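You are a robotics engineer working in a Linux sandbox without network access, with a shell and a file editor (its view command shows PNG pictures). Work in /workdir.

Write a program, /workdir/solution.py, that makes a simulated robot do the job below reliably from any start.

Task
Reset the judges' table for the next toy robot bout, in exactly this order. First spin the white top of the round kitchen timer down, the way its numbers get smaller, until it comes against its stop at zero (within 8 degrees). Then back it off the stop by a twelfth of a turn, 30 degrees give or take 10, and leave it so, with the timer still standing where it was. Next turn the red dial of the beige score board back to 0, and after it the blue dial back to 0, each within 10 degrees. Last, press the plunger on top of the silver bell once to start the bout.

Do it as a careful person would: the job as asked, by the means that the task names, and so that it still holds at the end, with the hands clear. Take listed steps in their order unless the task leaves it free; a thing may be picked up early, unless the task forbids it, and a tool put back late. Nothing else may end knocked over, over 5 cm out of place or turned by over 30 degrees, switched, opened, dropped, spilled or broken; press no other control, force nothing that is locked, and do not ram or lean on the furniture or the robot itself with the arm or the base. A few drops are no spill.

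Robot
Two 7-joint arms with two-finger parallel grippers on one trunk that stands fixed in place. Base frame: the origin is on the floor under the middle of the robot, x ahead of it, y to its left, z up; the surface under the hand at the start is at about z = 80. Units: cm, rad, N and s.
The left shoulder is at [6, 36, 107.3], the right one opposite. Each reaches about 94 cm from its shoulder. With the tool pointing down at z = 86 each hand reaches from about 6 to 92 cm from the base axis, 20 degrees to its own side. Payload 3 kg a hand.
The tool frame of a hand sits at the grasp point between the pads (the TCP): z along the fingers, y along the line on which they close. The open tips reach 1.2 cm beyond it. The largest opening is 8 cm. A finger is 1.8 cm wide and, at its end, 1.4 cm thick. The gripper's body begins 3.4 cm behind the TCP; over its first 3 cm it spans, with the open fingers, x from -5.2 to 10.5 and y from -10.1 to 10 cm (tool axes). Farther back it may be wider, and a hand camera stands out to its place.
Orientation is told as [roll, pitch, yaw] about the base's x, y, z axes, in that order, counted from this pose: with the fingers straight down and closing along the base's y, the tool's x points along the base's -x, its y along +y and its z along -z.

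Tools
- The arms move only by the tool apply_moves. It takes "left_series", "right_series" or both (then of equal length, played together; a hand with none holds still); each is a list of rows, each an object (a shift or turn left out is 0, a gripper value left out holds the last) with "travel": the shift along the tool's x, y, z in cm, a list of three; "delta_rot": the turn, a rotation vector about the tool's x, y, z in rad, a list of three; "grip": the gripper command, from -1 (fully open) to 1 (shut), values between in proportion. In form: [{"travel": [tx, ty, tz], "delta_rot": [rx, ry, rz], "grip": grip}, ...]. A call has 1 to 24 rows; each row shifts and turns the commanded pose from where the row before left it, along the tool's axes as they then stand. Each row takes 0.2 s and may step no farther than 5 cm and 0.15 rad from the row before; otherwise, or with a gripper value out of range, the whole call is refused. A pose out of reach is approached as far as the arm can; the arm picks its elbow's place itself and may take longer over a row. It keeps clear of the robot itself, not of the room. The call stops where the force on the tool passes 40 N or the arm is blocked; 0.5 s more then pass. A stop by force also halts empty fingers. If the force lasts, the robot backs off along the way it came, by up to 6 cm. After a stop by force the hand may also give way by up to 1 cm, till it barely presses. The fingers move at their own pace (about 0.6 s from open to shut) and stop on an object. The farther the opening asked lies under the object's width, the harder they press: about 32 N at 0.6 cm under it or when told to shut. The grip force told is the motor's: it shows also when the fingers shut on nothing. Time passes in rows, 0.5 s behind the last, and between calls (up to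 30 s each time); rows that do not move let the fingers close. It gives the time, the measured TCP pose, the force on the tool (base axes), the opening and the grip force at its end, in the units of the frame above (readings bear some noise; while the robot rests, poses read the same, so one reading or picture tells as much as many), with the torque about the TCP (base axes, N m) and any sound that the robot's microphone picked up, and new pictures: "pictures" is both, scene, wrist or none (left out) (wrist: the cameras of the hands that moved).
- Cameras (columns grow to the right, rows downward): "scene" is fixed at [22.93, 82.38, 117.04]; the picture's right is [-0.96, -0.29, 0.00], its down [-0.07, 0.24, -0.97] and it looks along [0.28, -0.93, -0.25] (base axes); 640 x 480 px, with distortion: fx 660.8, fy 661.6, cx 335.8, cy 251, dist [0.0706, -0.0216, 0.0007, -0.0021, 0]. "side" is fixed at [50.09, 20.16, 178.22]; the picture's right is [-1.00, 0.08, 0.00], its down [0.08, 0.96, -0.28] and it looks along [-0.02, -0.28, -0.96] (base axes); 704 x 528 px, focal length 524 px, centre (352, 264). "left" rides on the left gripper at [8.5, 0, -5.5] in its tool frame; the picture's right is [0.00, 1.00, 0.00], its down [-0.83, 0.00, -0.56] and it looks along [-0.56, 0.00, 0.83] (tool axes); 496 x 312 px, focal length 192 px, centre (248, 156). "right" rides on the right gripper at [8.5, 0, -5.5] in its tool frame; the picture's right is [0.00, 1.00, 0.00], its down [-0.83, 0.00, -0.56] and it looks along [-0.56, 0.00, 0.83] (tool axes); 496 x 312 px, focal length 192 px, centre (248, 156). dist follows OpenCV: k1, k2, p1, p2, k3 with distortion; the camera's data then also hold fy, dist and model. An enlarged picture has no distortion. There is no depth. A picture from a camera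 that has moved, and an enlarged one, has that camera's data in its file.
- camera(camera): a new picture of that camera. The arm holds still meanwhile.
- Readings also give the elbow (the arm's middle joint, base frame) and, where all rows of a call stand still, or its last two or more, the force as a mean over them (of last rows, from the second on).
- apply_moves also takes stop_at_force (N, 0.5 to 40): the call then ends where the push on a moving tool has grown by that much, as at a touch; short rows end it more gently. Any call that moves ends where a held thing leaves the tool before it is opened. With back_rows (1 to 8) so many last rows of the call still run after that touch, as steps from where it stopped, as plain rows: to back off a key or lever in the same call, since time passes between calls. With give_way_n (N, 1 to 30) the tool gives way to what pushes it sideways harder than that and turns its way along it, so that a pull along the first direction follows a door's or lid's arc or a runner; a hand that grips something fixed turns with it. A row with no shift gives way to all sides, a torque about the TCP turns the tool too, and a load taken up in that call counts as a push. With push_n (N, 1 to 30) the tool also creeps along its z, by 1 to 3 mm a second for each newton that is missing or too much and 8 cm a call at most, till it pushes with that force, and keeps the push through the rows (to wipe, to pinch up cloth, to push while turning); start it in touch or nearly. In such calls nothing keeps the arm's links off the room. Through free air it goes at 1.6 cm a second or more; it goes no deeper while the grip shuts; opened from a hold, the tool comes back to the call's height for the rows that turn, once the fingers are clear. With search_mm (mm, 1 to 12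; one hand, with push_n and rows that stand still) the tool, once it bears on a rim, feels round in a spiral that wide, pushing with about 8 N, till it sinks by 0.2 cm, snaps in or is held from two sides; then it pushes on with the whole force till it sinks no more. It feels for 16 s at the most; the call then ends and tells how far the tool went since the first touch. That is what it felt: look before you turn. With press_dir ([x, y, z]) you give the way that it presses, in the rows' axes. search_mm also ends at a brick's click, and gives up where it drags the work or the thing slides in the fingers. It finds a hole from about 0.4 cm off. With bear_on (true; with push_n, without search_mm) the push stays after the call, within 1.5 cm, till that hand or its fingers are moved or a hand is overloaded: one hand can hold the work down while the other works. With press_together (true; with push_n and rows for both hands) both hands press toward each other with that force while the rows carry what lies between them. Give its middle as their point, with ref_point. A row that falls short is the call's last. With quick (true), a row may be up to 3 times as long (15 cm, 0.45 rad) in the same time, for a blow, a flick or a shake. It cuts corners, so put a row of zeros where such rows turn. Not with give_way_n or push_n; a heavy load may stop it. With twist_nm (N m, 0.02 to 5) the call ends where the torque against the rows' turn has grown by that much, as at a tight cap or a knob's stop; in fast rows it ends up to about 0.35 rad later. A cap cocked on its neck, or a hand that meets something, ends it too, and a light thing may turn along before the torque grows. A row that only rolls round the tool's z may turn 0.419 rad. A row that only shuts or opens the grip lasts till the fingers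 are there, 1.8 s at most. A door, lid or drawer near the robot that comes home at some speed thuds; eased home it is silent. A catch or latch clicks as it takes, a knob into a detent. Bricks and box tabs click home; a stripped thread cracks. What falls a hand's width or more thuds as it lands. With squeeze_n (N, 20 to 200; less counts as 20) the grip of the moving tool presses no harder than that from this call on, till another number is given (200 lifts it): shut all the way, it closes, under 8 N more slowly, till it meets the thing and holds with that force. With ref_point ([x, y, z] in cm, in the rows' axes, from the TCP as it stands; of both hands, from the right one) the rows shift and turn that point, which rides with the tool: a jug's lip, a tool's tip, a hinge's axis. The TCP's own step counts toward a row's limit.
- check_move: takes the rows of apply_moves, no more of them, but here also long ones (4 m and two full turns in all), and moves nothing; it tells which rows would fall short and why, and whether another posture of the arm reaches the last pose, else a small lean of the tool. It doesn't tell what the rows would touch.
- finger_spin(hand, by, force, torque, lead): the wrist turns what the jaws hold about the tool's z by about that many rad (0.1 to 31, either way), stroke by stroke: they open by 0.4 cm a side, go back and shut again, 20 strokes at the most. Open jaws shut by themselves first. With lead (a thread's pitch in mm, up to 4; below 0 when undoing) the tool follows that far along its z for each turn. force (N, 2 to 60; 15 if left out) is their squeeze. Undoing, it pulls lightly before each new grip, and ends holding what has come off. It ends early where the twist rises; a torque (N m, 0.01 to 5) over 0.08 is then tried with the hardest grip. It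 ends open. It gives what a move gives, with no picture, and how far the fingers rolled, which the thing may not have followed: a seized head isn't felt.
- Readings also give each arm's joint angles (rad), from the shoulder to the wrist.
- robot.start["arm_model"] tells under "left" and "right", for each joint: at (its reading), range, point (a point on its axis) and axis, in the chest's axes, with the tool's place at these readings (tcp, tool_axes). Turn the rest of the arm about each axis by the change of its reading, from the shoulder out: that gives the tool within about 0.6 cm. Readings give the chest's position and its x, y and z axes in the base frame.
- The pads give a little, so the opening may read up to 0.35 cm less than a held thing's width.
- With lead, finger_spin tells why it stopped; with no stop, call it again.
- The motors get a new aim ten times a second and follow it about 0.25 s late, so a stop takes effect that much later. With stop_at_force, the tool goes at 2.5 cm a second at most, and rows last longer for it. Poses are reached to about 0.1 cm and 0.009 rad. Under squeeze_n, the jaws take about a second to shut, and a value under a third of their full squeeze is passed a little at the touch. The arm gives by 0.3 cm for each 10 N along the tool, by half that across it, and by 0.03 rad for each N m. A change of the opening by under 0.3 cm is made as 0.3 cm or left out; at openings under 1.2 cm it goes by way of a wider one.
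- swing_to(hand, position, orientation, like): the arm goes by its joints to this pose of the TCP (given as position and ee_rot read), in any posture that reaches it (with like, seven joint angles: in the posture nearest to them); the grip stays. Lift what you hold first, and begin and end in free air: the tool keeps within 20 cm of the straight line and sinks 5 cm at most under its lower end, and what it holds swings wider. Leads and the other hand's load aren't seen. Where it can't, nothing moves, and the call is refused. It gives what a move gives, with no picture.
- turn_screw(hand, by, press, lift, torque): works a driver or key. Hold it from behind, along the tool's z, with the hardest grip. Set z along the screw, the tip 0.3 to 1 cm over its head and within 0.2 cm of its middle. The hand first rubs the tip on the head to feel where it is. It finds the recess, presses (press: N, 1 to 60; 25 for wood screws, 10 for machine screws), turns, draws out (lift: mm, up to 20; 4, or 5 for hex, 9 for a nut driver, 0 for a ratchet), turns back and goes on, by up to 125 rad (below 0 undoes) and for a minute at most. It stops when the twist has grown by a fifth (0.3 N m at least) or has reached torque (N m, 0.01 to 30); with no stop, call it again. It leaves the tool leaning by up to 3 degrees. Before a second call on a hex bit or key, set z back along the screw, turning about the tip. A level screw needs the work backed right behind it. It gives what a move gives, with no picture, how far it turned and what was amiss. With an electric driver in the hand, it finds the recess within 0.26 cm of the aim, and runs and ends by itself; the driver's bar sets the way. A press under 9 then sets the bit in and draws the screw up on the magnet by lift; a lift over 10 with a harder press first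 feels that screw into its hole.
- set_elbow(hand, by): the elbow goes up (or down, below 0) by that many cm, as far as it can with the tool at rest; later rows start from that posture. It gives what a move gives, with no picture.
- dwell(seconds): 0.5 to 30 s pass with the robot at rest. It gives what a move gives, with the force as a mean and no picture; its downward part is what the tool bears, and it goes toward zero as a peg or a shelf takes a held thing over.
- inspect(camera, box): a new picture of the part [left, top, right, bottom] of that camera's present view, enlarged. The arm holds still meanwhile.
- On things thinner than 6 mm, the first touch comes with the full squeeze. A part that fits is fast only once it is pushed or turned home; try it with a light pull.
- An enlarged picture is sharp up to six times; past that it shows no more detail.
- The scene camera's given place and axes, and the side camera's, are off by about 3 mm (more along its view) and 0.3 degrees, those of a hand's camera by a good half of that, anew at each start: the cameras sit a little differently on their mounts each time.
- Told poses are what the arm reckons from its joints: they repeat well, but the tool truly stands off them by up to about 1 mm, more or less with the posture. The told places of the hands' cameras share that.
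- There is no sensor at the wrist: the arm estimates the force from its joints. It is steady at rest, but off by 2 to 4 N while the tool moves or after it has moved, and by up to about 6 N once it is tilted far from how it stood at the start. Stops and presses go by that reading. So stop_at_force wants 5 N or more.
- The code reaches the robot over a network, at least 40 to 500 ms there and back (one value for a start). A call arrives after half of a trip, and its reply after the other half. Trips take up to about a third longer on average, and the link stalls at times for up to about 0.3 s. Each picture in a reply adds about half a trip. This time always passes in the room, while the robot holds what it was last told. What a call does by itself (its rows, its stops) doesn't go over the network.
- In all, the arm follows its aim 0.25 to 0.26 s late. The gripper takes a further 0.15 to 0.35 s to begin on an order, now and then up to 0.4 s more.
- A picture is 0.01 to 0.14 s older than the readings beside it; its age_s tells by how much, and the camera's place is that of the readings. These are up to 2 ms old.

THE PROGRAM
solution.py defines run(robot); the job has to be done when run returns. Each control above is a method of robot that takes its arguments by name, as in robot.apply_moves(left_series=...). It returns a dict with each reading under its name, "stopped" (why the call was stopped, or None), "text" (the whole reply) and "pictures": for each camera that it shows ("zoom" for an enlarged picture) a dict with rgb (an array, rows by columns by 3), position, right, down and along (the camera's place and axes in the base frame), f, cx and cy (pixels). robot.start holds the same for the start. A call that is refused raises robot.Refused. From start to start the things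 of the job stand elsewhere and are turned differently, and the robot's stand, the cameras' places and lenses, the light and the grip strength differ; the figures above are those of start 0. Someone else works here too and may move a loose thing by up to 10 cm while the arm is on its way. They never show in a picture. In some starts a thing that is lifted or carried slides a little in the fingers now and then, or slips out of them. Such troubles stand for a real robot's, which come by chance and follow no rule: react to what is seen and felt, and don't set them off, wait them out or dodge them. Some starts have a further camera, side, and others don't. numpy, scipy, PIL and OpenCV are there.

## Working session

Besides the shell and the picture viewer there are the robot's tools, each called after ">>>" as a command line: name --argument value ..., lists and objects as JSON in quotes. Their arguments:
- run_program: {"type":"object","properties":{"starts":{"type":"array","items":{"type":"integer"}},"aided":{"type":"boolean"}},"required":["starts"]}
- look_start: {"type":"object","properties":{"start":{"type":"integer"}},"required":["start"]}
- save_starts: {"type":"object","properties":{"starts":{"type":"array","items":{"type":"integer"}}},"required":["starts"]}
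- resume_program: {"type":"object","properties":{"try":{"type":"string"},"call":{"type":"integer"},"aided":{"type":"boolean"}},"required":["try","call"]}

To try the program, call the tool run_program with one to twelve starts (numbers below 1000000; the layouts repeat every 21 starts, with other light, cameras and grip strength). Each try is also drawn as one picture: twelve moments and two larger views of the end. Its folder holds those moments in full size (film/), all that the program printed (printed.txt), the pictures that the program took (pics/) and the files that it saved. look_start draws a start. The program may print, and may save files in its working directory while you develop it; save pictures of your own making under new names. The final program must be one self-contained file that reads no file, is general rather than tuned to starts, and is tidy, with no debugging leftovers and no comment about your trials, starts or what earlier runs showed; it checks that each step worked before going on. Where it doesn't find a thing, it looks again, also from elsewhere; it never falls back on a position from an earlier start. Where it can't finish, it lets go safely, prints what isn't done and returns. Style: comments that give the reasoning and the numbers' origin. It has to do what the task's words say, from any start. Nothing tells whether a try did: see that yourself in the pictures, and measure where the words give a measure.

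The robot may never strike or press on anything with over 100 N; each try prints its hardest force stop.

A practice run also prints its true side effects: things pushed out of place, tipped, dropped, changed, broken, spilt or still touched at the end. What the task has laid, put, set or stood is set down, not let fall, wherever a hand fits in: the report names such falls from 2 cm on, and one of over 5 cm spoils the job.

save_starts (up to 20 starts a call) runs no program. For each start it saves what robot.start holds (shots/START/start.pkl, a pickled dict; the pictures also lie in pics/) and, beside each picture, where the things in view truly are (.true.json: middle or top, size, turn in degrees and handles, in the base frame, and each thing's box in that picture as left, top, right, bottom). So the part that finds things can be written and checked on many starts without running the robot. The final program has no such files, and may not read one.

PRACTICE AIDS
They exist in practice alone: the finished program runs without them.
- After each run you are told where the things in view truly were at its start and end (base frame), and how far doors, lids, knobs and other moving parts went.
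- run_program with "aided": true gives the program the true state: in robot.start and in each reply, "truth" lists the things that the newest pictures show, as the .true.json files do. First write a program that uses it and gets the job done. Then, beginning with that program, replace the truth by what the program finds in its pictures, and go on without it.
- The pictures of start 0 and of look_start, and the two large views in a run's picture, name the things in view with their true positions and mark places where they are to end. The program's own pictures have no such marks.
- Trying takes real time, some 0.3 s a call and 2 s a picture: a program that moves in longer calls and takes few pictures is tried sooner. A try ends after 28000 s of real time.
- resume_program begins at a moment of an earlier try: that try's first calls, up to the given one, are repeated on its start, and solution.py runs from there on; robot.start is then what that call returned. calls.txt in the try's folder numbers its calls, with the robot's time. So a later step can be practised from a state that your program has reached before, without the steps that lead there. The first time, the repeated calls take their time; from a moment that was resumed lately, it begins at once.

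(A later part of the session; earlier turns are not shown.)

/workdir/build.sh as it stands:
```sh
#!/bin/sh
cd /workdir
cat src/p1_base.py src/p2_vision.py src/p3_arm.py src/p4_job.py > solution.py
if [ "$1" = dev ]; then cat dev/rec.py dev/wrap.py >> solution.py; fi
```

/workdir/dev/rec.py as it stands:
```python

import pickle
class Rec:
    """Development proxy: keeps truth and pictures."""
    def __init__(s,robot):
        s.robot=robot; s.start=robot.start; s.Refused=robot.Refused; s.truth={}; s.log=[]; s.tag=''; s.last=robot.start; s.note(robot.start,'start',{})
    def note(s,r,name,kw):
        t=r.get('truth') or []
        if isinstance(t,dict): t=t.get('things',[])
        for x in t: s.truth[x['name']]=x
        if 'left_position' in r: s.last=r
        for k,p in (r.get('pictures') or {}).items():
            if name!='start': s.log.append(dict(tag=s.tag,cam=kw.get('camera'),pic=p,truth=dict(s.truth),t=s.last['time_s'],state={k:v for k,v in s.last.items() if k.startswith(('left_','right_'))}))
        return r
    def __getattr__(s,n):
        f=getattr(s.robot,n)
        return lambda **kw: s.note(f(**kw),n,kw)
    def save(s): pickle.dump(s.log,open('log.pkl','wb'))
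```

>>> run_program --starts '[0,1,2,3,4]' --aided true

```text
start 0: the program ran to its end; ended at 207 s after 143 calls; force stops 0; side effects: none; picture: runs/028_start0/film.png
truly, at the start (base frame, cm): dial middle [44.4, 27.6, 84.8], turned to 119.3 degrees (shut 0.0, open 355.0); red score dial middle [62.2, -8.3, 81.7], turned to 80.0 degrees (shut 0.0, open 200.0); blue score dial middle [62.6, -17.3, 81.7], turned to 40.0 degrees (shut 0.0, open 200.0); bell plunger middle [43.0, -6.5, 86.1], slid to -0.0 (shut 0.0, open 0.6); blue armour brick middle [58.2, 36.9, 84.2], turned 13.0 degrees; bout bell middle [43.0, -6.5, 82.6], turned -87.0 degrees; trophy cup middle [58.4, 22.0, 85.3], turned -97.0 degrees; grey scoop of the white robot middle [63.8, 38.2, 82.4], turned to -0.0 degrees (shut 0.0, open 70.0); white flipper toy robot middle [62.1, 37.8, 81.9], turned 13.0 degrees; white flipper toy robot rear wheels middle [58.5, 37.0, 81.1], turned to -0.0 degrees (shut 0.0, open 360.0); kitchen timer middle [44.4, 27.6, 81.7], turned -138.0 degrees; sponge middle [75.9, 41.4, 81.6]; index card middle [76.8, -11.6, 80.0], turned -84.0 degrees; rubber stamp middle [89.8, 8.1, 83.8], turned -79.0 degrees
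truly, at the end (base frame, cm): dial middle [44.4, 27.4, 84.8], turned to 30.7 degrees (shut 0.0, open 355.0); red score dial middle [61.9, -8.2, 81.7], turned to 0.6 degrees (shut 0.0, open 200.0); blue score dial middle [62.4, -17.3, 81.7], turned to 0.0 degrees (shut 0.0, open 200.0); bell plunger middle [43.0, -6.5, 86.1], slid to -0.0 (shut 0.0, open 0.6); blue armour brick middle [58.2, 36.9, 84.2], turned 13.0 degrees; white flipper toy robot rear wheels middle [58.5, 37.0, 81.1], turned to -0.0 degrees (shut 0.0, open 360.0); white flipper toy robot middle [62.1, 37.8, 81.9], turned 13.0 degrees; grey scoop of the white robot middle [63.8, 38.2, 82.4], turned to -0.0 degrees (shut 0.0, open 70.0); kitchen timer middle [44.4, 27.4, 81.7], turned -131.0 degrees; trophy cup middle [58.4, 22.0, 85.3], turned -97.0 degrees; sponge middle [75.9, 41.4, 81.6]; green flipper toy robot rear wheels middle [59.2, 74.4, 81.1], turned to -0.0 degrees (shut 0.0, open 360.0); green flipper toy robot middle [62.4, 76.2, 81.9], turned 28.0 degrees; green flipper toy robot front wheels middle [63.0, 76.5, 81.1], turned to -0.0 degrees (shut 0.0, open 360.0)
truly, parts that move: dial turns from 0 (shut) to 355 (open) degrees: 119.3 at the start, -0 to 119.3 on the way, 30.7 at the end; red score dial turns from 0 (shut) to 200 (open) degrees: 80 at the start, 0.5 to 80 on the way, 0.6 at the end; blue score dial turns from 0 (shut) to 200 (open) degrees: 40 at the start, -0 to 40 on the way, 0 at the end; bell plunger slides from 0 (shut) to 6 (open) mm: -0 at the start, -0 to 6 on the way, -0 at the end; grey scoop of the white robot turns from 0 (shut) to 70 (open) degrees: -0 at the start, -0 to -0 on the way, -0 at the end; white flipper toy robot rear wheels turns from 0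 (shut) to 360 (open) degrees: -0 at the start, -0 to -0 on the way, -0 at the end; green flipper toy robot rear wheels turns from 0 (shut) to 360 (open) degrees: -0 at the start, -0 to -0 on the way, -0 at the end; green flipper toy robot front wheels turns from 0 (shut) to 360 (open) degrees: -0 at the start, -0 to -0 on the way, -0 at the end
FAULT CASE timer8 (62.0, -17.0)
    scale side -57.4 -56.8 mark None zero None t 36.1 pic 17
    scale side 32.6 34.1 mark None zero 16.5 t 38.9 pic 19
    scale side 122.6 123.9 mark 132.3 zero None t 42.4 pic 21
    scale side 147.3 147.8 mark 132.3 zero None t 44.3 pic 23
    scale side 1.5 0.5 mark None zero 17.6 t 49.2 pic 25
The timer shows 114.7 degrees. [t=49.2 dial=114.3 yaw=-138.0]
   >>> inject a
Looking again: the timer is not where it was seen. [t=56.8 dial=113.6 yaw=-138.0]
    scale side -57.3 -56.5 mark None zero None t 65.8 pic 31
    scale side 32.7 32.5 mark None zero 19.8 t 68.5 pic 33
    scale side 122.7 122.2 mark 132.2 zero None t 72.0 pic 35
    scale side 147.2 147.5 mark 132.4 zero None t 74.0 pic 37
    scale side 4.8 4.9 mark None zero 20.4 t 78.7 pic 39
The timer shows 112.1 degrees. [t=78.7 dial=111.4 yaw=-138.0]
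    bear_down 27 z85.32 grip 24.8 open 6.1
    spin 119 pitch -0.00 None F[3.7, 0.9, 10.5] M-0.07 z85.22 None
    scale side 156.7 156.2 mark 139.2 zero 139.3 t 103.7 pic 43
The timer shows 0.0 degrees. [t=103.7 dial=0.0 yaw=-131.0]
   >>> inject a2
Looking again: the timer is not where it was seen. [t=109.4 dial=0.0 yaw=-131.0]
    scale side -57.5 -56.9 mark None zero None t 117.9 pic 49
    scale side 32.5 32.5 mark None zero None t 120.6 pic 51
    scale side 122.5 122.7 mark 139.2 zero 139.0 t 124.2 pic 53
    scale side 154.0 154.3 mark 139.3 zero 139.4 t 126.1 pic 55
The timer shows 0.0 degrees. [t=126.1 dial=0.0 yaw=-131.0]
    bear_down 26 z85.32 grip 25.7 open 6.12
    spin -38 pitch -0.00 None F[-2.1, -2.1, 29.7] M0.14 z85.26 None
    scale side 119.4 119.2 mark 139.5 zero 102.5 t 145.3 pic 59
The timer shows 37.0 degrees. [t=145.3 dial=36.8 yaw=-131.0]
The red dial is 79.4 degrees from 0. [t=153.1 dial=36.1 yaw=-131.0]
    spin 79 pitch -0.00 None F[-1.5, -1.2, 1.2] M0.01 z82.74 click, click
The red dial is 0.3 degrees from 0. [t=171.0 dial=34.3 yaw=-131.0]
The blue dial is 40.0 degrees from 0. [t=175.9 dial=33.8 yaw=-131.0]
    spin 40 pitch 0.00 None F[-1.3, 0.6, 1.9] M-0.04 z82.71 click
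The blue dial is -0.2 degrees from 0. [t=192.8 dial=32.1 yaw=-131.0]
    bell None 87.07 [-2.2, -1.8, 6.9] 'click'
The bell is rung. [t=203.8 dial=31.0 yaw=-131.0]
The table is reset; by now the timer is at about 31 degrees. [t=206.8 dial=30.7 yaw=-131.0]

start 1: the program ran to its end; ended at 242 s after 130 calls; force stops 0; side effects: none; picture: runs/028_start1/film.png
truly, at the start (base frame, cm): dial middle [49.5, 8.9, 84.8], turned to 119.3 degrees (shut 0.0, open 355.0); red score dial middle [65.5, -8.2, 81.7], turned to 80.0 degrees (shut 0.0, open 200.0); blue score dial middle [65.9, -17.1, 81.7], turned to 40.0 degrees (shut 0.0, open 200.0); bell plunger middle [46.4, -6.4, 86.1], slid to -0.0 (shut 0.0, open 0.6); kitchen timer middle [49.5, 8.9, 81.7], turned 19.0 degrees; trophy cup middle [74.9, 5.2, 85.3], turned -97.0 degrees; blue armour brick middle [61.6, 37.0, 84.2], turned 13.0 degrees; bout bell middle [46.4, -6.4, 82.6], turned -87.0 degrees; white flipper toy robot rear wheels middle [61.9, 37.1, 81.1], turned to -0.0 degrees (shut 0.0, open 360.0); white flipper toy robot middle [65.5, 38.0, 81.9], turned 13.0 degrees; grey scoop of the white robot middle [67.2, 38.4, 82.4], turned to -0.0 degrees (shut 0.0, open 70.0); white flipper toy robot front wheels middle [66.2, 38.1, 81.1], turned to -0.0 degrees (shut 0.0, open 360.0)
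truly, at the end (base frame, cm): dial middle [49.5, 9.0, 84.8], turned to 25.1 degrees (shut 0.0, open 355.0); red score dial middle [65.3, -8.0, 81.7], turned to 0.3 degrees (shut 0.0, open 200.0); blue score dial middle [65.8, -17.1, 81.7], turned to 0.1 degrees (shut 0.0, open 200.0); bell plunger middle [46.4, -6.4, 86.1], slid to -0.0 (shut 0.0, open 0.6); blue armour brick middle [61.6, 37.0, 84.2], turned 13.0 degrees; white flipper toy robot rear wheels middle [61.9, 37.1, 81.1], turned to -0.0 degrees (shut 0.0, open 360.0); white flipper toy robot middle [65.5, 38.0, 81.9], turned 13.0 degrees; grey scoop of the white robot middle [67.2, 38.4, 82.4], turned to -0.0 degrees (shut 0.0, open 70.0); white flipper toy robot front wheels middle [66.2, 38.1, 81.1], turned to -0.0 degrees (shut 0.0, open 360.0); sponge middle [79.3, 41.5, 81.6]
truly, parts that move: dial turns from 0 (shut) to 355 (open) degrees: 119.3 at the start, -0 to 119.3 on the way, 25.1 at the end; red score dial turns from 0 (shut) to 200 (open) degrees: 80 at the start, 0.3 to 80.1 on the way, 0.3 at the end; blue score dial turns from 0 (shut) to 200 (open) degrees: 40 at the start, -0 to 40 on the way, 0.1 at the end; bell plunger slides from 0 (shut) to 6 (open) mm: -0 at the start, -0 to 6 on the way, -0 at the end; white flipper toy robot rear wheels turns from 0 (shut) to 360 (open) degrees: -0 at the start, -0 to -0 on the way, -0 at the end; grey scoop of the white robot turns from 0 (shut) to 70 (open) degrees: -0 at the start, -0 to -0 on the way, -0 at the end; white flipper toy robot front wheels turns from 0 (shut) to 360 (open) degrees: -0 at the start, -0 to -0 on the way, -0 at the end
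FAULT CASE timer_after_hover (58.0, -30.0)
    scale side -76.8 -76.5 mark -70.5 zero None t 39.5 pic 15
    scale side 13.2 13.1 mark None zero None t 42.4 pic 17
    scale side 103.2 103.0 mark None zero None t 46.1 pic 19
    scale side -55.5 -55.2 mark -70.2 zero None t 50.8 pic 21
    scale side -166.8 -166.6 mark None zero 176.5 t 58.4 pic 23
    scale side 161.5 161.5 mark None zero 175.9 t 60.5 pic 25
The timer shows 113.9 degrees. [t=60.5 dial=113.2 yaw=19.0]
   >>> inject e
    STOP left stopped in row 2 (left hand): the force on the tool changed by as much as was asked; the commanded pose now lies on the row's line, as far along as the tool got at [51.61 10.18 87.41] [-1.1, -0.3, -0.3] [0.0, -0.25, 0.13] [0.731, 0.257, -0.211, 2.316, 0.106, 0.576, -0.611] 2 {'stop_at_force': 10}
Looking again: the left hand was held up on its way down (stopped in row 2 (left hand): the force on the tool changed by as much as was asked; the commanded pose now lies on the row's line, as far along as the tool got). [t=73.7 dial=111.6 yaw=19.0]
    scale side -166.6 -166.3 mark None zero 178.6 t 79.2 pic 29
    scale side -70.2 -69.8 mark -70.3 zero None t 87.2 pic 31
The timer shows 111.1 degrees. [t=87.2 dial=110.2 yaw=19.0]
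    bear_down 23 z85.26 grip 23.1 open 6.09
    spin 118 pitch -0.01 None F[-2.6, 0.9, 17.8] M0.12 z84.88 None
    scale side -46.1 -45.6 mark -60.0 zero -60.3 t 126.1 pic 35
The timer shows 0.2 degrees. [t=126.1 dial=0.0 yaw=30.0]
    bear_down 26 z85.22 grip 23.0 open 6.12
    spin -37 pitch 0.00 None F[-2.1, 1.4, 17.7] M0.25 z84.91 None
    scale side -80.1 -80.1 mark -60.0 zero -93.6 t 159.8 pic 39
The timer shows 33.6 degrees. [t=159.8 dial=33.2 yaw=30.0]
The red dial is 79.7 degrees from 0. [t=181.4 dial=31.1 yaw=30.0]
    spin 80 pitch 0.01 None F[1.4, -4.8, -1.7] M0.13 z82.78 click, click
The red dial is 0.3 degrees from 0. [t=198.8 dial=29.3 yaw=30.0]
The blue dial is 40.3 degrees from 0. [t=209.6 dial=28.3 yaw=30.0]
    spin 40 pitch 0.00 None F[5.0, 0.6, -1.5] M0.12 z82.73 click
The blue dial is -0.1 degrees from 0. [t=227.0 dial=26.5 yaw=30.0]
    bell None 87.12 [-1.9, -2.0, 3.8] 'click'
The bell is rung. [t=238.6 dial=25.4 yaw=30.0]
The table is reset; by now the timer is at about 25 degrees. [t=241.6 dial=25.1 yaw=30.0]

start 2: the program ran to its end; ended at 182 s after 107 calls; force stops 0; side effects: none; picture: runs/028_start2/film.png
truly, at the start (base frame, cm): dial middle [37.0, 15.1, 84.8], turned to 119.3 degrees (shut 0.0, open 355.0); red score dial middle [63.1, -9.4, 81.7], turned to 80.0 degrees (shut 0.0, open 200.0); blue score dial middle [63.4, -18.4, 81.7], turned to 40.0 degrees (shut 0.0, open 200.0); bell plunger middle [44.0, -7.4, 86.1], slid to -0.0 (shut 0.0, open 0.6); kitchen timer middle [37.0, 15.1, 81.7], turned 119.0 degrees; trophy cup middle [63.5, 3.4, 85.3], turned -98.0 degrees; blue armour brick middle [59.7, 35.8, 84.2], turned 12.0 degrees; bout bell middle [44.0, -7.4, 82.6], turned -88.0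 degrees; white flipper toy robot rear wheels middle [60.1, 35.9, 81.1], turned to -0.0 degrees (shut 0.0, open 360.0); white flipper toy robot middle [63.7, 36.7, 81.9], turned 12.0 degrees; grey scoop of the white robot middle [65.4, 37.0, 82.4], turned to -0.0 degrees (shut 0.0, open 70.0); white flipper toy robot front wheels middle [64.4, 36.8, 81.1], turned to -0.0 degrees (shut 0.0, open 360.0); sponge middle [77.5, 40.1, 81.6]
truly, at the end (base frame, cm): dial middle [37.1, 15.0, 84.8], turned to 25.6 degrees (shut 0.0, open 355.0); red score dial middle [62.8, -9.3, 81.7], turned to 1.1 degrees (shut 0.0, open 200.0); blue score dial middle [63.2, -18.4, 81.7], turned to 0.0 degrees (shut 0.0, open 200.0); bell plunger middle [44.0, -7.4, 86.1], slid to -0.0 (shut 0.0, open 0.6); blue armour brick middle [59.7, 35.8, 84.2], turned 12.0 degrees; white flipper toy robot rear wheels middle [60.1, 35.9, 81.1], turned to -0.0 degrees (shut 0.0, open 360.0); white flipper toy robot middle [63.7, 36.7, 81.9], turned 12.0 degrees; grey scoop of the white robot middle [65.4, 37.0, 82.4], turned to -0.0 degrees (shut 0.0, open 70.0); white flipper toy robot front wheels middle [64.4, 36.8, 81.1], turned to -0.0 degrees (shut 0.0, open 360.0); blue armour brick middle [60.9, 73.1, 84.2], turned 27.0 degrees; sponge middle [77.5, 40.1, 81.6]; green flipper toy robot rear wheels middle [61.2, 73.3, 81.1], turned to -0.0 degrees (shut 0.0, open 360.0); green flipper toy robot middle [64.5, 75.0, 81.9], turned 27.0 degrees; kitchen timer middle [37.1, 15.0, 81.7], turned 129.0 degrees
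truly, parts that move: dial turns from 0 (shut) to 355 (open) degrees: 119.3 at the start, 0.9 to 119.3 on the way, 25.6 at the end; red score dial turns from 0 (shut) to 200 (open) degrees: 80 at the start, 1 to 80 on the way, 1.1 at the end; blue score dial turns from 0 (shut) to 200 (open) degrees: 40 at the start, -0 to 40 on the way, 0 at the end; bell plunger slides from 0 (shut) to 6 (open) mm: -0 at the start, -0 to 6 on the way, -0 at the end; white flipper toy robot rear wheels turns from 0 (shut) to 360 (open) degrees: -0 at the start, -0 to -0 on the way, -0 at the end; grey scoop of the white robot turns from 0 (shut) to 70 (open) degrees: -0 at the start, -0 to -0 on the way, -0 at the end; white flipper toy robot front wheels turns from 0 (shut) to 360 (open) degrees: -0 at the start, -0 to -0 on the way, -0 at the end; green flipper toy robot rear wheels turns from 0 (shut) to 360 (open) degrees: -0 at the start, -0 to -0 on the way, -0 at the end
FAULT CASE bell9+cup (51.0, -22.0)
    scale side -78.9 -77.6 mark None zero -87.3 t 29.6 pic 13
    scale side 11.1 11.8 mark 28.8 zero None t 32.7 pic 15
    scale side 101.1 102.7 mark None zero None t 38.0 pic 17
    scale side 43.8 42.8 mark 28.9 zero None t 42.6 pic 19
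    scale side -102.3 -102.4 mark None zero -86.3 t 46.3 pic 21
The timer shows 115.1 degrees. [t=46.3 dial=114.6 yaw=119.0]
    bear_down 24 z85.33 grip 23.0 open 6.09
    spin 122 pitch -0.00 None F[-0.6, -2.0, 14.5] M-0.08 z85.19 None
    scale side 53.2 53.6 mark 38.7 zero 36.9 t 65.5 pic 24
The timer shows 1.8 degrees. [t=65.5 dial=1.6 yaw=128.0]
    bear_down 27 z85.26 grip 23.1 open 6.12
    spin -36 pitch 0.00 None F[-6.4, 5.0, 26.2] M-0.1 z85.24 None
    scale side 18.7 18.4 mark 38.9 zero 3.5 t 81.7 pic 27
The timer shows 35.5 degrees. [t=81.7 dial=35.6 yaw=129.0]
   >>> inject d
Looking again: the trophy is not where it was seen. [t=94.0 dial=34.4 yaw=129.0]
The red dial is 79.2 degrees from 0. [t=114.4 dial=32.3 yaw=129.0]
    spin 79 pitch 0.00 None F[0.0, -0.5, 1.3] M-0.04 z82.81 click, click
The red dial is 1.1 degrees from 0. [t=133.0 dial=30.5 yaw=129.0]
The blue dial is 40.4 degrees from 0. [t=141.3 dial=29.7 yaw=129.0]
    spin 40 pitch -0.01 None F[2.0, -0.4, 0.2] M-0.12 z82.71 click
The blue dial is 0.1 degrees from 0. [t=158.8 dial=27.9 yaw=129.0]
   >>> inject c
Looking again: the bell is not where it was seen. [t=161.2 dial=27.7 yaw=129.0]
    bell None 87.08 [-1.1, -0.4, 7.1] 'click'
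The bell is rung. [t=178.8 dial=25.9 yaw=129.0]
The table is reset; by now the timer is at about 25 degrees. [t=182.0 dial=25.6 yaw=129.0]

start 3: the program ran to its end; ended at 175 s after 112 calls; force stops 0; side effects: none; picture: runs/028_start3/film.png
truly, at the start (base frame, cm): dial middle [39.1, 13.5, 84.8], turned to 119.3 degrees (shut 0.0, open 355.0); red score dial middle [59.7, -16.3, 81.7], turned to 80.0 degrees (shut 0.0, open 200.0); blue score dial middle [58.7, -25.2, 81.7], turned to 40.0 degrees (shut 0.0, open 200.0); bell plunger middle [41.0, -11.5, 86.1], slid to -0.0 (shut 0.0, open 0.6); blue armour brick middle [62.7, 29.0, 84.2], turned 4.0 degrees; grey scoop of the white robot middle [68.5, 29.4, 82.4], turned to -0.0 degrees (shut 0.0, open 70.0); white flipper toy robot middle [66.8, 29.3, 81.9], turned 4.0 degrees; trophy cup middle [59.7, 4.2, 85.3], turned -106.0 degrees; white flipper toy robot rear wheels middle [63.1, 29.0, 81.1], turned to -0.0 degrees (shut 0.0, open 360.0); white flipper toy robot front wheels middle [67.5, 29.4, 81.1], turned to -0.0 degrees (shut 0.0, open 360.0); sponge middle [81.0, 30.7, 81.6]; kitchen timer middle [39.1, 13.5, 81.7], turned -128.0 degrees; index card middle [73.7, -21.8, 80.0], turned -93.0 degrees; bout bell middle [41.0, -11.5, 82.6], turned -96.0 degrees; ink pad middle [87.8, -26.3, 80.8], turned -96.0 degrees; rubber stamp middle [89.5, -4.3, 83.8], turned -88.0 degrees
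truly, at the end (base frame, cm): dial middle [39.2, 13.7, 84.8], turned to 25.5 degrees (shut 0.0, open 355.0); red score dial middle [59.4, -16.1, 81.7], turned to 0.5 degrees (shut 0.0, open 200.0); blue score dial middle [58.5, -25.2, 81.7], turned to 0.0 degrees (shut 0.0, open 200.0); bell plunger middle [41.0, -11.5, 86.1], slid to -0.0 (shut 0.0, open 0.6); blue armour brick middle [62.7, 29.0, 84.2], turned 4.0 degrees; white flipper toy robot rear wheels middle [63.1, 29.0, 81.1], turned to -0.0 degrees (shut 0.0, open 360.0); white flipper toy robot middle [66.8, 29.3, 81.9], turned 4.0 degrees; grey scoop of the white robot middle [68.5, 29.4, 82.4], turned to -0.0 degrees (shut 0.0, open 70.0); white flipper toy robot front wheels middle [67.5, 29.4, 81.1], turned to -0.0 degrees (shut 0.0, open 360.0); green flipper toy robot rear wheels middle [69.6, 65.9, 81.1], turned to -0.0 degrees (shut 0.0, open 360.0); green flipper toy robot middle [73.1, 67.1, 81.9], turned 19.0 degrees; kitchen timer middle [39.2, 13.7, 81.7], turned -126.0 degrees; grey scoop of the green robot middle [74.6, 67.7, 82.4], turned to -0.0 degrees (shut 0.0, open 70.0); green flipper toy robot front wheels middle [73.7, 67.4, 81.1], turned to -0.0 degrees (shut 0.0, open 360.0)
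truly, parts that move: dial turns from 0 (shut) to 355 (open) degrees: 119.3 at the start, -0 to 119.3 on the way, 25.5 at the end; red score dial turns from 0 (shut) to 200 (open) degrees: 80 at the start, 0.5 to 80 on the way, 0.5 at the end; blue score dial turns from 0 (shut) to 200 (open) degrees: 40 at the start, 0 to 40 on the way, 0 at the end; bell plunger slides from 0 (shut) to 6 (open) mm: -0 at the start, -0 to 6 on the way, -0 at the end; grey scoop of the white robot turns from 0 (shut) to 70 (open) degrees: -0 at the start, -0 to -0 on the way, -0 at the end; white flipper toy robot rear wheels turns from 0 (shut) to 360 (open) degrees: -0 at the start, -0 to -0 on the way, -0 at the end; white flipper toy robot front wheels turns from 0 (shut) to 360 (open) degrees: -0 at the start, -0 to -0 on the way, -0 at the end; green flipper toy robot rear wheels turns from 0 (shut) to 360 (open) degrees: -0 at the start, -0 to -0 on the way, -0 at the end
FAULT CASE bell_after_hover (63.0, -40.0)
    scale side -79.6 -80.1 mark None zero None t 35.2 pic 13
    scale side 10.4 10.4 mark None zero 25.6 t 38.0 pic 15
    scale side 100.4 99.9 mark 141.3 zero None t 41.6 pic 17
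    scale side 156.3 155.4 mark 141.9 zero None t 44.4 pic 19
    scale side 40.6 41.2 mark None zero 27.8 t 48.5 pic 21
The timer shows 114.1 degrees. [t=48.5 dial=114.4 yaw=-128.0]
    bear_down 25 z85.24 grip 24.9 open 6.12
    spin 121 pitch -0.01 None F[-3.9, 3.1, 20.3] M-0.07 z85.02 None
    scale side 166.2 166.3 mark 147.7 zero 148.0 t 74.0 pic 25
The timer shows 0.0 degrees. [t=74.0 dial=0.0 yaw=-122.0]
    bear_down 26 z85.2 grip 25.3 open 6.12
    spin -38 pitch -0.01 None F[-1.6, 2.8, 18.0] M0.03 z85.16 None
    scale side 128.0 128.4 mark 143.9 zero 110.6 t 93.0 pic 29
The timer shows 33.3 degrees. [t=93.0 dial=33.7 yaw=-126.0]
The red dial is 79.3 degrees from 0. [t=103.0 dial=32.7 yaw=-126.0]
    spin 79 pitch 0.00 None F[-0.3, 1.7, 0.6] M0.17 z82.75 click, click
The red dial is 0.5 degrees from 0. [t=119.9 dial=31.0 yaw=-126.0]
The blue dial is 40.5 degrees from 0. [t=124.2 dial=30.6 yaw=-126.0]
    spin 40 pitch 0.00 None F[0.3, -0.2, -0.2] M0.01 z82.73 click
The blue dial is 0.0 degrees from 0. [t=141.0 dial=28.9 yaw=-126.0]
   >>> inject f
    bell None 86.97 [0.5, 0.3, -0.6] None
    bell None 86.67 [0.7, 1.5, -0.8] None
    bell None 86.38 [1.9, 1.7, -0.4] None
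Looking again: the bell's plunger was neither heard nor felt to go down. [t=158.5 dial=27.2 yaw=-126.0]
    bell None 87.07 [-2.5, 1.0, 5.4] 'click'
The bell is rung. [t=172.4 dial=25.8 yaw=-126.0]
The table is reset; by now the timer is at about 25 degrees. [t=175.2 dial=25.5 yaw=-126.0]

start 4: the program ran to its end; ended at 273 s after 151 calls; force stops 0; side effects: none; picture: runs/028_start4/film.png
truly, at the start (base frame, cm): dial middle [45.7, 9.9, 84.8], turned to 119.3 degrees (shut 0.0, open 355.0); red score dial middle [63.2, -6.7, 81.7], turned to 80.0 degrees (shut 0.0, open 200.0); blue score dial middle [63.9, -15.7, 81.7], turned to 40.0 degrees (shut 0.0, open 200.0); bell plunger middle [44.0, -5.4, 86.1], slid to -0.0 (shut 0.0, open 0.6); trophy cup middle [59.2, 17.2, 85.3], turned -95.0 degrees; blue armour brick middle [58.0, 38.3, 84.2], turned 15.0 degrees; kitchen timer middle [45.7, 9.9, 81.7], turned 51.0 degrees; white flipper toy robot rear wheels middle [58.4, 38.4, 81.1], turned to -0.0 degrees (shut 0.0, open 360.0); white flipper toy robot middle [62.0, 39.4, 81.9], turned 15.0 degrees; grey scoop of the white robot middle [63.6, 39.8, 82.4], turned to -0.0 degrees (shut 0.0, open 70.0); white flipper toy robot front wheels middle [62.7, 39.6, 81.1], turned to -0.0 degrees (shut 0.0, open 360.0); sponge middle [75.6, 43.3, 81.6]; bout bell middle [44.0, -5.4, 82.6], turned -85.0 degrees; index card middle [78.0, -9.7, 80.0], turned -82.0 degrees; rubber stamp middle [90.4, 10.4, 83.8], turned -77.0 degrees; marker pen middle [85.1, 1.5, 80.9], turned -3.0 degrees
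truly, at the end (base frame, cm): dial middle [46.0, 9.8, 84.8], turned to 23.8 degrees (shut 0.0, open 355.0); red score dial middle [63.0, -6.6, 81.7], turned to 0.3 degrees (shut 0.0, open 200.0); blue score dial middle [63.7, -15.7, 81.7], turned to 0.0 degrees (shut 0.0, open 200.0); bell plunger middle [44.0, -5.5, 86.1], slid to -0.0 (shut 0.0, open 0.6); blue armour brick middle [58.0, 38.3, 84.2], turned 15.0 degrees; white flipper toy robot rear wheels middle [58.4, 38.4, 81.1], turned to -0.0 degrees (shut 0.0, open 360.0); white flipper toy robot middle [62.0, 39.4, 81.9], turned 15.0 degrees; grey scoop of the white robot middle [63.6, 39.8, 82.4], turned to -0.0 degrees (shut 0.0, open 70.0); white flipper toy robot front wheels middle [62.7, 39.6, 81.1], turned to -0.0 degrees (shut 0.0, open 360.0); sponge middle [75.6, 43.3, 81.6]; trophy cup middle [59.2, 17.2, 85.3], turned -95.0 degrees
truly, parts that move: dial turns from 0 (shut) to 355 (open) degrees: 119.3 at the start, -0 to 119.3 on the way, 23.8 at the end; red score dial turns from 0 (shut) to 200 (open) degrees: 80 at the start, 0.3 to 80 on the way, 0.3 at the end; blue score dial turns from 0 (shut) to 200 (open) degrees: 40 at the start, -0 to 40 on the way, 0 at the end; bell plunger slides from 0 (shut) to 6 (open) mm: -0 at the start, -0 to 6 on the way, -0 at the end; white flipper toy robot rear wheels turns from 0 (shut) to 360 (open) degrees: -0 at the start, -0 to -0 on the way, -0 at the end; grey scoop of the white robot turns from 0 (shut) to 70 (open) degrees: -0 at the start, -0 to -0 on the way, -0 at the end; white flipper toy robot front wheels turns from 0 (shut) to 360 (open) degrees: -0 at the start, -0 to -0 on the way, -0 at the end
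FAULT CASE knob+timer1 (55.0, -29.0)
    scale side -78.2 -78.8 mark -40.3 zero None t 39.2 pic 15
    scale side 11.8 11.3 mark -38.7 zero None t 42.6 pic 17
    scale side 101.8 100.7 mark None zero None t 46.7 pic 19
    scale side -25.3 -26.5 mark -39.5 zero None t 51.6 pic 21
    scale side -168.2 -169.0 mark None zero -153.1 t 59.7 pic 23
    scale side -138.1 -138.3 mark None zero -152.5 t 62.3 pic 25
The timer shows 113.0 degrees. [t=62.3 dial=113.0 yaw=51.0]
   >>> inject b
Looking again: the timer is not where it was seen. [t=72.3 dial=112.0 yaw=51.0]
    scale side -78.3 -78.4 mark -39.9 zero None t 85.7 pic 31
    scale side 11.7 11.3 mark -39.2 zero None t 89.0 pic 33
    scale side 101.7 101.0 mark None zero None t 93.2 pic 35
    scale side -24.9 -25.7 mark -39.7 zero None t 98.1 pic 37
    scale side -168.3 -168.6 mark None zero -148.7 t 106.2 pic 39
    scale side -133.7 -134.1 mark None zero -147.9 t 108.9 pic 41
The timer shows 108.2 degrees. [t=108.9 dial=108.3 yaw=51.0]
    bear_down 27 z85.48 grip 25.1 open 6.12
    spin 115 pitch 0.15 None F[-2.7, -1.2, 17.3] M-0.11 z85.33 None
    scale side -15.5 -15.6 mark -32.5 zero -32.3 t 139.4 pic 45
The timer shows 0.0 degrees. [t=139.4 dial=0.0 yaw=58.0]
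    bear_down 22 z85.27 grip 25.7 open 6.12
    spin -38 pitch -0.01 None F[-1.8, 1.2, 22.0] M0.08 z85.23 None
    scale side -52.3 -53.2 mark -33.7 zero -68.0 t 168.2 pic 49
The timer shows 34.3 degrees. [t=168.2 dial=34.2 yaw=57.0]
   >>> inject g
Looking again: the red dial is not where it was seen. [t=187.1 dial=32.3 yaw=57.0]
The red dial is 79.4 degrees from 0. [t=215.6 dial=29.5 yaw=57.0]
    spin 79 pitch 0.00 None F[-1.4, -3.1, 2.2] M0.22 z82.8 click, click
The red dial is 0.2 degrees from 0. [t=234.0 dial=27.6 yaw=57.0]
The blue dial is 40.3 degrees from 0. [t=239.2 dial=27.1 yaw=57.0]
    spin 40 pitch 0.00 None F[1.2, -0.8, -0.2] M0.17 z82.67 click
The blue dial is -0.1 degrees from 0. [t=257.2 dial=25.3 yaw=57.0]
    bell None 87.08 [1.2, -0.9, 3.6] 'click'
The bell is rung. [t=269.6 dial=24.1 yaw=57.0]
The table is reset; by now the timer is at about 24 degrees. [t=272.8 dial=23.8 yaw=57.0]
```

```bash
cd /workdir && ./build.sh && awk 'length>120{print FILENAME": "FNR}' solution.py; grep -n -i -E "open\(|pickle|truth|debug|trial|start [0-9]|earlier run" solution.py; python -m pyflakes solution.py 2>&1 | head; sed -n '/-- the timer --/,/def run/p' solution.py
```

```text
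python3.13: No module named pyflakes
    # -- the timer --

    def look_at_scale(self, arm, side):
        """Looks at the timer's wall from one side; returns the sighting and what read_scale finds."""
        arm.go(arm.viewpoint(at_height(self.places[TIMER], TABLE + 4.5), 4, side, 45 * DEG, 23))
        sighting = self.sight(arm, TIMER)[1]
        centre = self.places[TIMER] = sighting.xy
        # In a picture of the whole timer its white outshines the thin digits: enlarge the wall alone.
        front = centre + TIMER.profile[0][0] * direction(heading(sighting.eye[:2] - centre))
        return sighting, read_scale(arm.look(at_height(front, TABLE + 4.5), 3.0), centre)

    def read_timer(self, arm):
        """How far the timer is from its stop: the angle from its 0 to the red mark."""
        if self.reading is not None:
            return self.reading
        # Each view reads 52 degrees to either side, so the first four go all round. None needs
        # the hand between the timer and the shoulder, and the wrist takes them in one turn.
        outward = arm.kinematics.azimuth(self.places[TIMER])
        mirror = 1 if arm.hand == "left" else -1
        sides = [outward + mirror * side * DEG for side in (-45, 45, 135, -135, 0, 90, -90)]
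        # Half a number can pass for the 0, so the mark and the 0 each have to be found twice in
        # one place. After a stroke, the place where they ought to be stands for the first time.
        # The first reading takes three views at least, to calibrate the camera as well.
        findings, least_views = ([], []), 3
        if self.mark is not None:
            findings, least_views = ([self.mark], [self.zero]), 1
            sides[:0] = self.zero + BACK_OFF / 2, self.mark
        mark, zero, sightings = None, None, []
        while mark is None or zero is None or len(sightings) < least_views:
            if not sides or len(sightings) > 15:
                raise Trouble("the timer's scale cannot be read")
            side = sides.pop(0)
            sighting, found = self.look_at_scale(arm, side)
            sightings.append(sighting)
            for azimuth, azimuths in zip(found, findings):
                if azimuth is not None:
                    azimuths.append(azimuth)
                    if confirmed(azimuths) is None:
                        # The second look is from a little beyond it, so that it differs from the first.
                        beyond = azimuth + math.copysign(15 * DEG, wrap(azimuth - side))
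                        sides.insert(max(least_views - len(sightings), 0), beyond)
            mark, zero = map(confirmed, findings)
        if least_views > 1:
            self.calibrate(arm, {TIMER: sightings})
        # The top turns through 355 degrees; what is left of the circle is a 0 read slightly low.
        reading = (mark - zero) % (2 * math.pi)
        self.mark, self.zero, self.reading = mark, zero, reading if reading < 356 * DEG else 0.0
        print(f"The timer shows {self.reading / DEG:.1f} degrees.")
        return self.reading

    def twist_timer(self, arm, turn):
        """One stroke on the timer's top, by that turn or as much of it as there is room for."""
        # The pads' give and the creep of the base take some 2 degrees and 1.5 % of a stroke.
        turn = 1.015 * turn + math.copysign(2 * DEG, turn)
        # The finger tips, 1.2 below the TCP, stay 0.75 above the seam and take the top alone.
        z = TABLE + 5.35
        columns = self.obstacles(arm, TIMER, z)
        sweep = arm.plan_sweep(at_height(self.places[TIMER], z), 8.0, [turn, turn / 2, turn / 3], ANY_YAW, columns)
        self.hover(arm, TIMER, sweep[0], 8.0)
        self.reading = None
        arm.lower(sweep[0].position)
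        # The timer stands loose and would turn along. Pressed onto the table, its base holds;
        # a light grip and a brisk turn let it creep least.
        arm.grip(width=6.3, squeeze=25)
        borne = arm.bear_down(27)
        turn = sweep[-1].yaw - sweep[0].yaw
        stopped = arm.spin(turn, arm.ROW_RAD)
        if stopped:
            raise Trouble(f"turning the timer was stopped ({stopped})")
        self.zero += turn
        arm.let_go(8.0, borne)

    def turn_timer_down(self):
        arm = self.arm_at(self.places[TIMER])
        for _ in range(8):
            reading = self.read_timer(arm)
            # The scale is read to about 1.5 degrees, so this is well within the 8 that are asked.
            if reading < 4 * DEG:
                return
            # The numbers grow counter-clockwise, so that is the way that brings 0 to the mark.
            # 3 degrees more bring it surely against the stop, where the base merely follows.
            self.twist_timer(arm, reading + 3 * DEG)
        raise Trouble("the timer does not come to its stop")

    def back_timer_off(self):
        arm = self.arm_at(self.places[TIMER])
        for _ in range(6):
            reading = self.read_timer(arm)
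            if BACK_OFF_RANGE[0] < reading < BACK_OFF_RANGE[1]:
                self.timer_left = reading, arm.readings["time_s"]
                return
            self.twist_timer(arm, reading - BACK_OFF)
        raise Trouble("the timer cannot be set to a twelfth of a turn")

    # -- the score board --

    def zero_dial(self, dial):
        arm = self.arm_at((self.places[RED] + self.places[BLUE]) / 2)
        # The finger tips end 0.35 above the board, which is 1.2 thick.
        z = TABLE + 2.75
        columns = self.obstacles(arm, dial, z)
        for _ in range(6):
            self.look_down(arm, self.places[dial], TABLE + 2, 3, 23)
            view, sighting = self.sight(arm, dial)
            pointer = read_pointer(view, dial, sighting.xy)
            if pointer is None:
                raise Trouble(f"the pointer of the {dial.name} cannot be seen")
            # The digits 0 to 5 run clockwise, a detent of 40 degrees apart; the circle is cut
            # in the middle of the 160 degrees that have none.
            turn = (self.dial_zero - pointer + 80 * DEG) % (2 * math.pi) - 80 * DEG
            print(f"The {dial.name} is {turn / DEG:.1f} degrees from 0.")
            if abs(turn) < 6 * DEG:
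                return
            # The pads close across the pointer; up to 30 degrees off that they still miss it.
            yaws = [(abs(skew) / 15, pointer + (skew + flip) * DEG)
                    for skew in range(-30, 31, 10) for flip in (0, 180)]
            sweep = arm.plan_sweep(at_height(self.places[dial], z), 4.0, [turn, min(turn, 40 * DEG)], yaws, columns)
            self.hover(arm, dial, sweep[0], 4.0)
            arm.lower(sweep[0].position)
            arm.grip(width=2.3, squeeze=20)
            # The detents take less than 0.15 N m: much more than that is the dial's stop.
            arm.spin(sweep[-1].yaw - sweep[0].yaw, 0.12, twist_nm=0.4)
            arm.let_go(4.0)
        raise Trouble(f"the {dial.name} does not come to 0")

    # -- the bell --

    def ring_bell(self):
        if self.rung:
            return
        arm = self.arm_at(self.places[BELL])
        # The plunger's top is 6.4 high and it travels 0.6. The shut finger tips, 1.2 below the
        # TCP, are sent 0.1 farther than that, which the arm's own give turns into some 3 N.
        z = TABLE + 6.4 - 0.6 - 0.1 + 1.2
        columns = self.obstacles(arm, BELL, z)
        self.place_anew(arm, BELL)
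        bottom = arm.plan_sweep(at_height(self.places[BELL], z), 0.0, [0.0], ANY_YAW, columns)[0]
        self.hover(arm, BELL, bottom, 0.0)
        arm.lower(bottom.position + [0, 0, 1.2])
        unloaded = arm.read("ft_force")[2]
        # The plunger ends on a hard stop, so it is pushed by only 0.1 a row. While the bell stays
        # silent the push grows, without letting up: it remains one press.
        for rows in (12, 3, 3):
            stopped = arm.play([arm.shift_row([0, 0, -0.1])] * rows, stop_at_force=20)
            heard = arm.readings.get("heard")
            if heard or stopped:
                break
        # A plunger that is felt to stand at the end of its way must not be pressed again either.
        self.rung = bool(heard) or (not stopped and arm.read("ft_force")[2] - unloaded > 12)
        arm.go(above(arm.pose), 0.0)
        if not self.rung:
            raise Trouble("the bell's plunger was neither heard nor felt to go down")
        print("The bell is rung.")

    def finish(self):
        for arm in self.arms.values():
            self.park(arm)
        reading, since = self.timer_left
        reading -= RUN_DOWN * (max(arm.readings["time_s"] for arm in self.arms.values()) - since)
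        if reading < 20 * DEG:
            print(f"Not done: the timer has run down to about {reading / DEG:.0f} degrees meanwhile.")
        else:
            print(f"The table is reset; by now the timer is at about {reading / DEG:.0f} degrees.")

    # -- all of it --

    def persevere(self, step):
        """Runs a step. Each step begins by looking, so after trouble it can simply begin again."""
        for tries_left in (4, 3, 2, 1, 0):
            try:
                self.withdraw()
                self.locate()
                return step()
            except Trouble as trouble:
                if not tries_left:
                    raise
                print(f"Looking again: {trouble}.")
                if isinstance(trouble, Lost):
                    self.forget(trouble.thing)


def run(robot):
```

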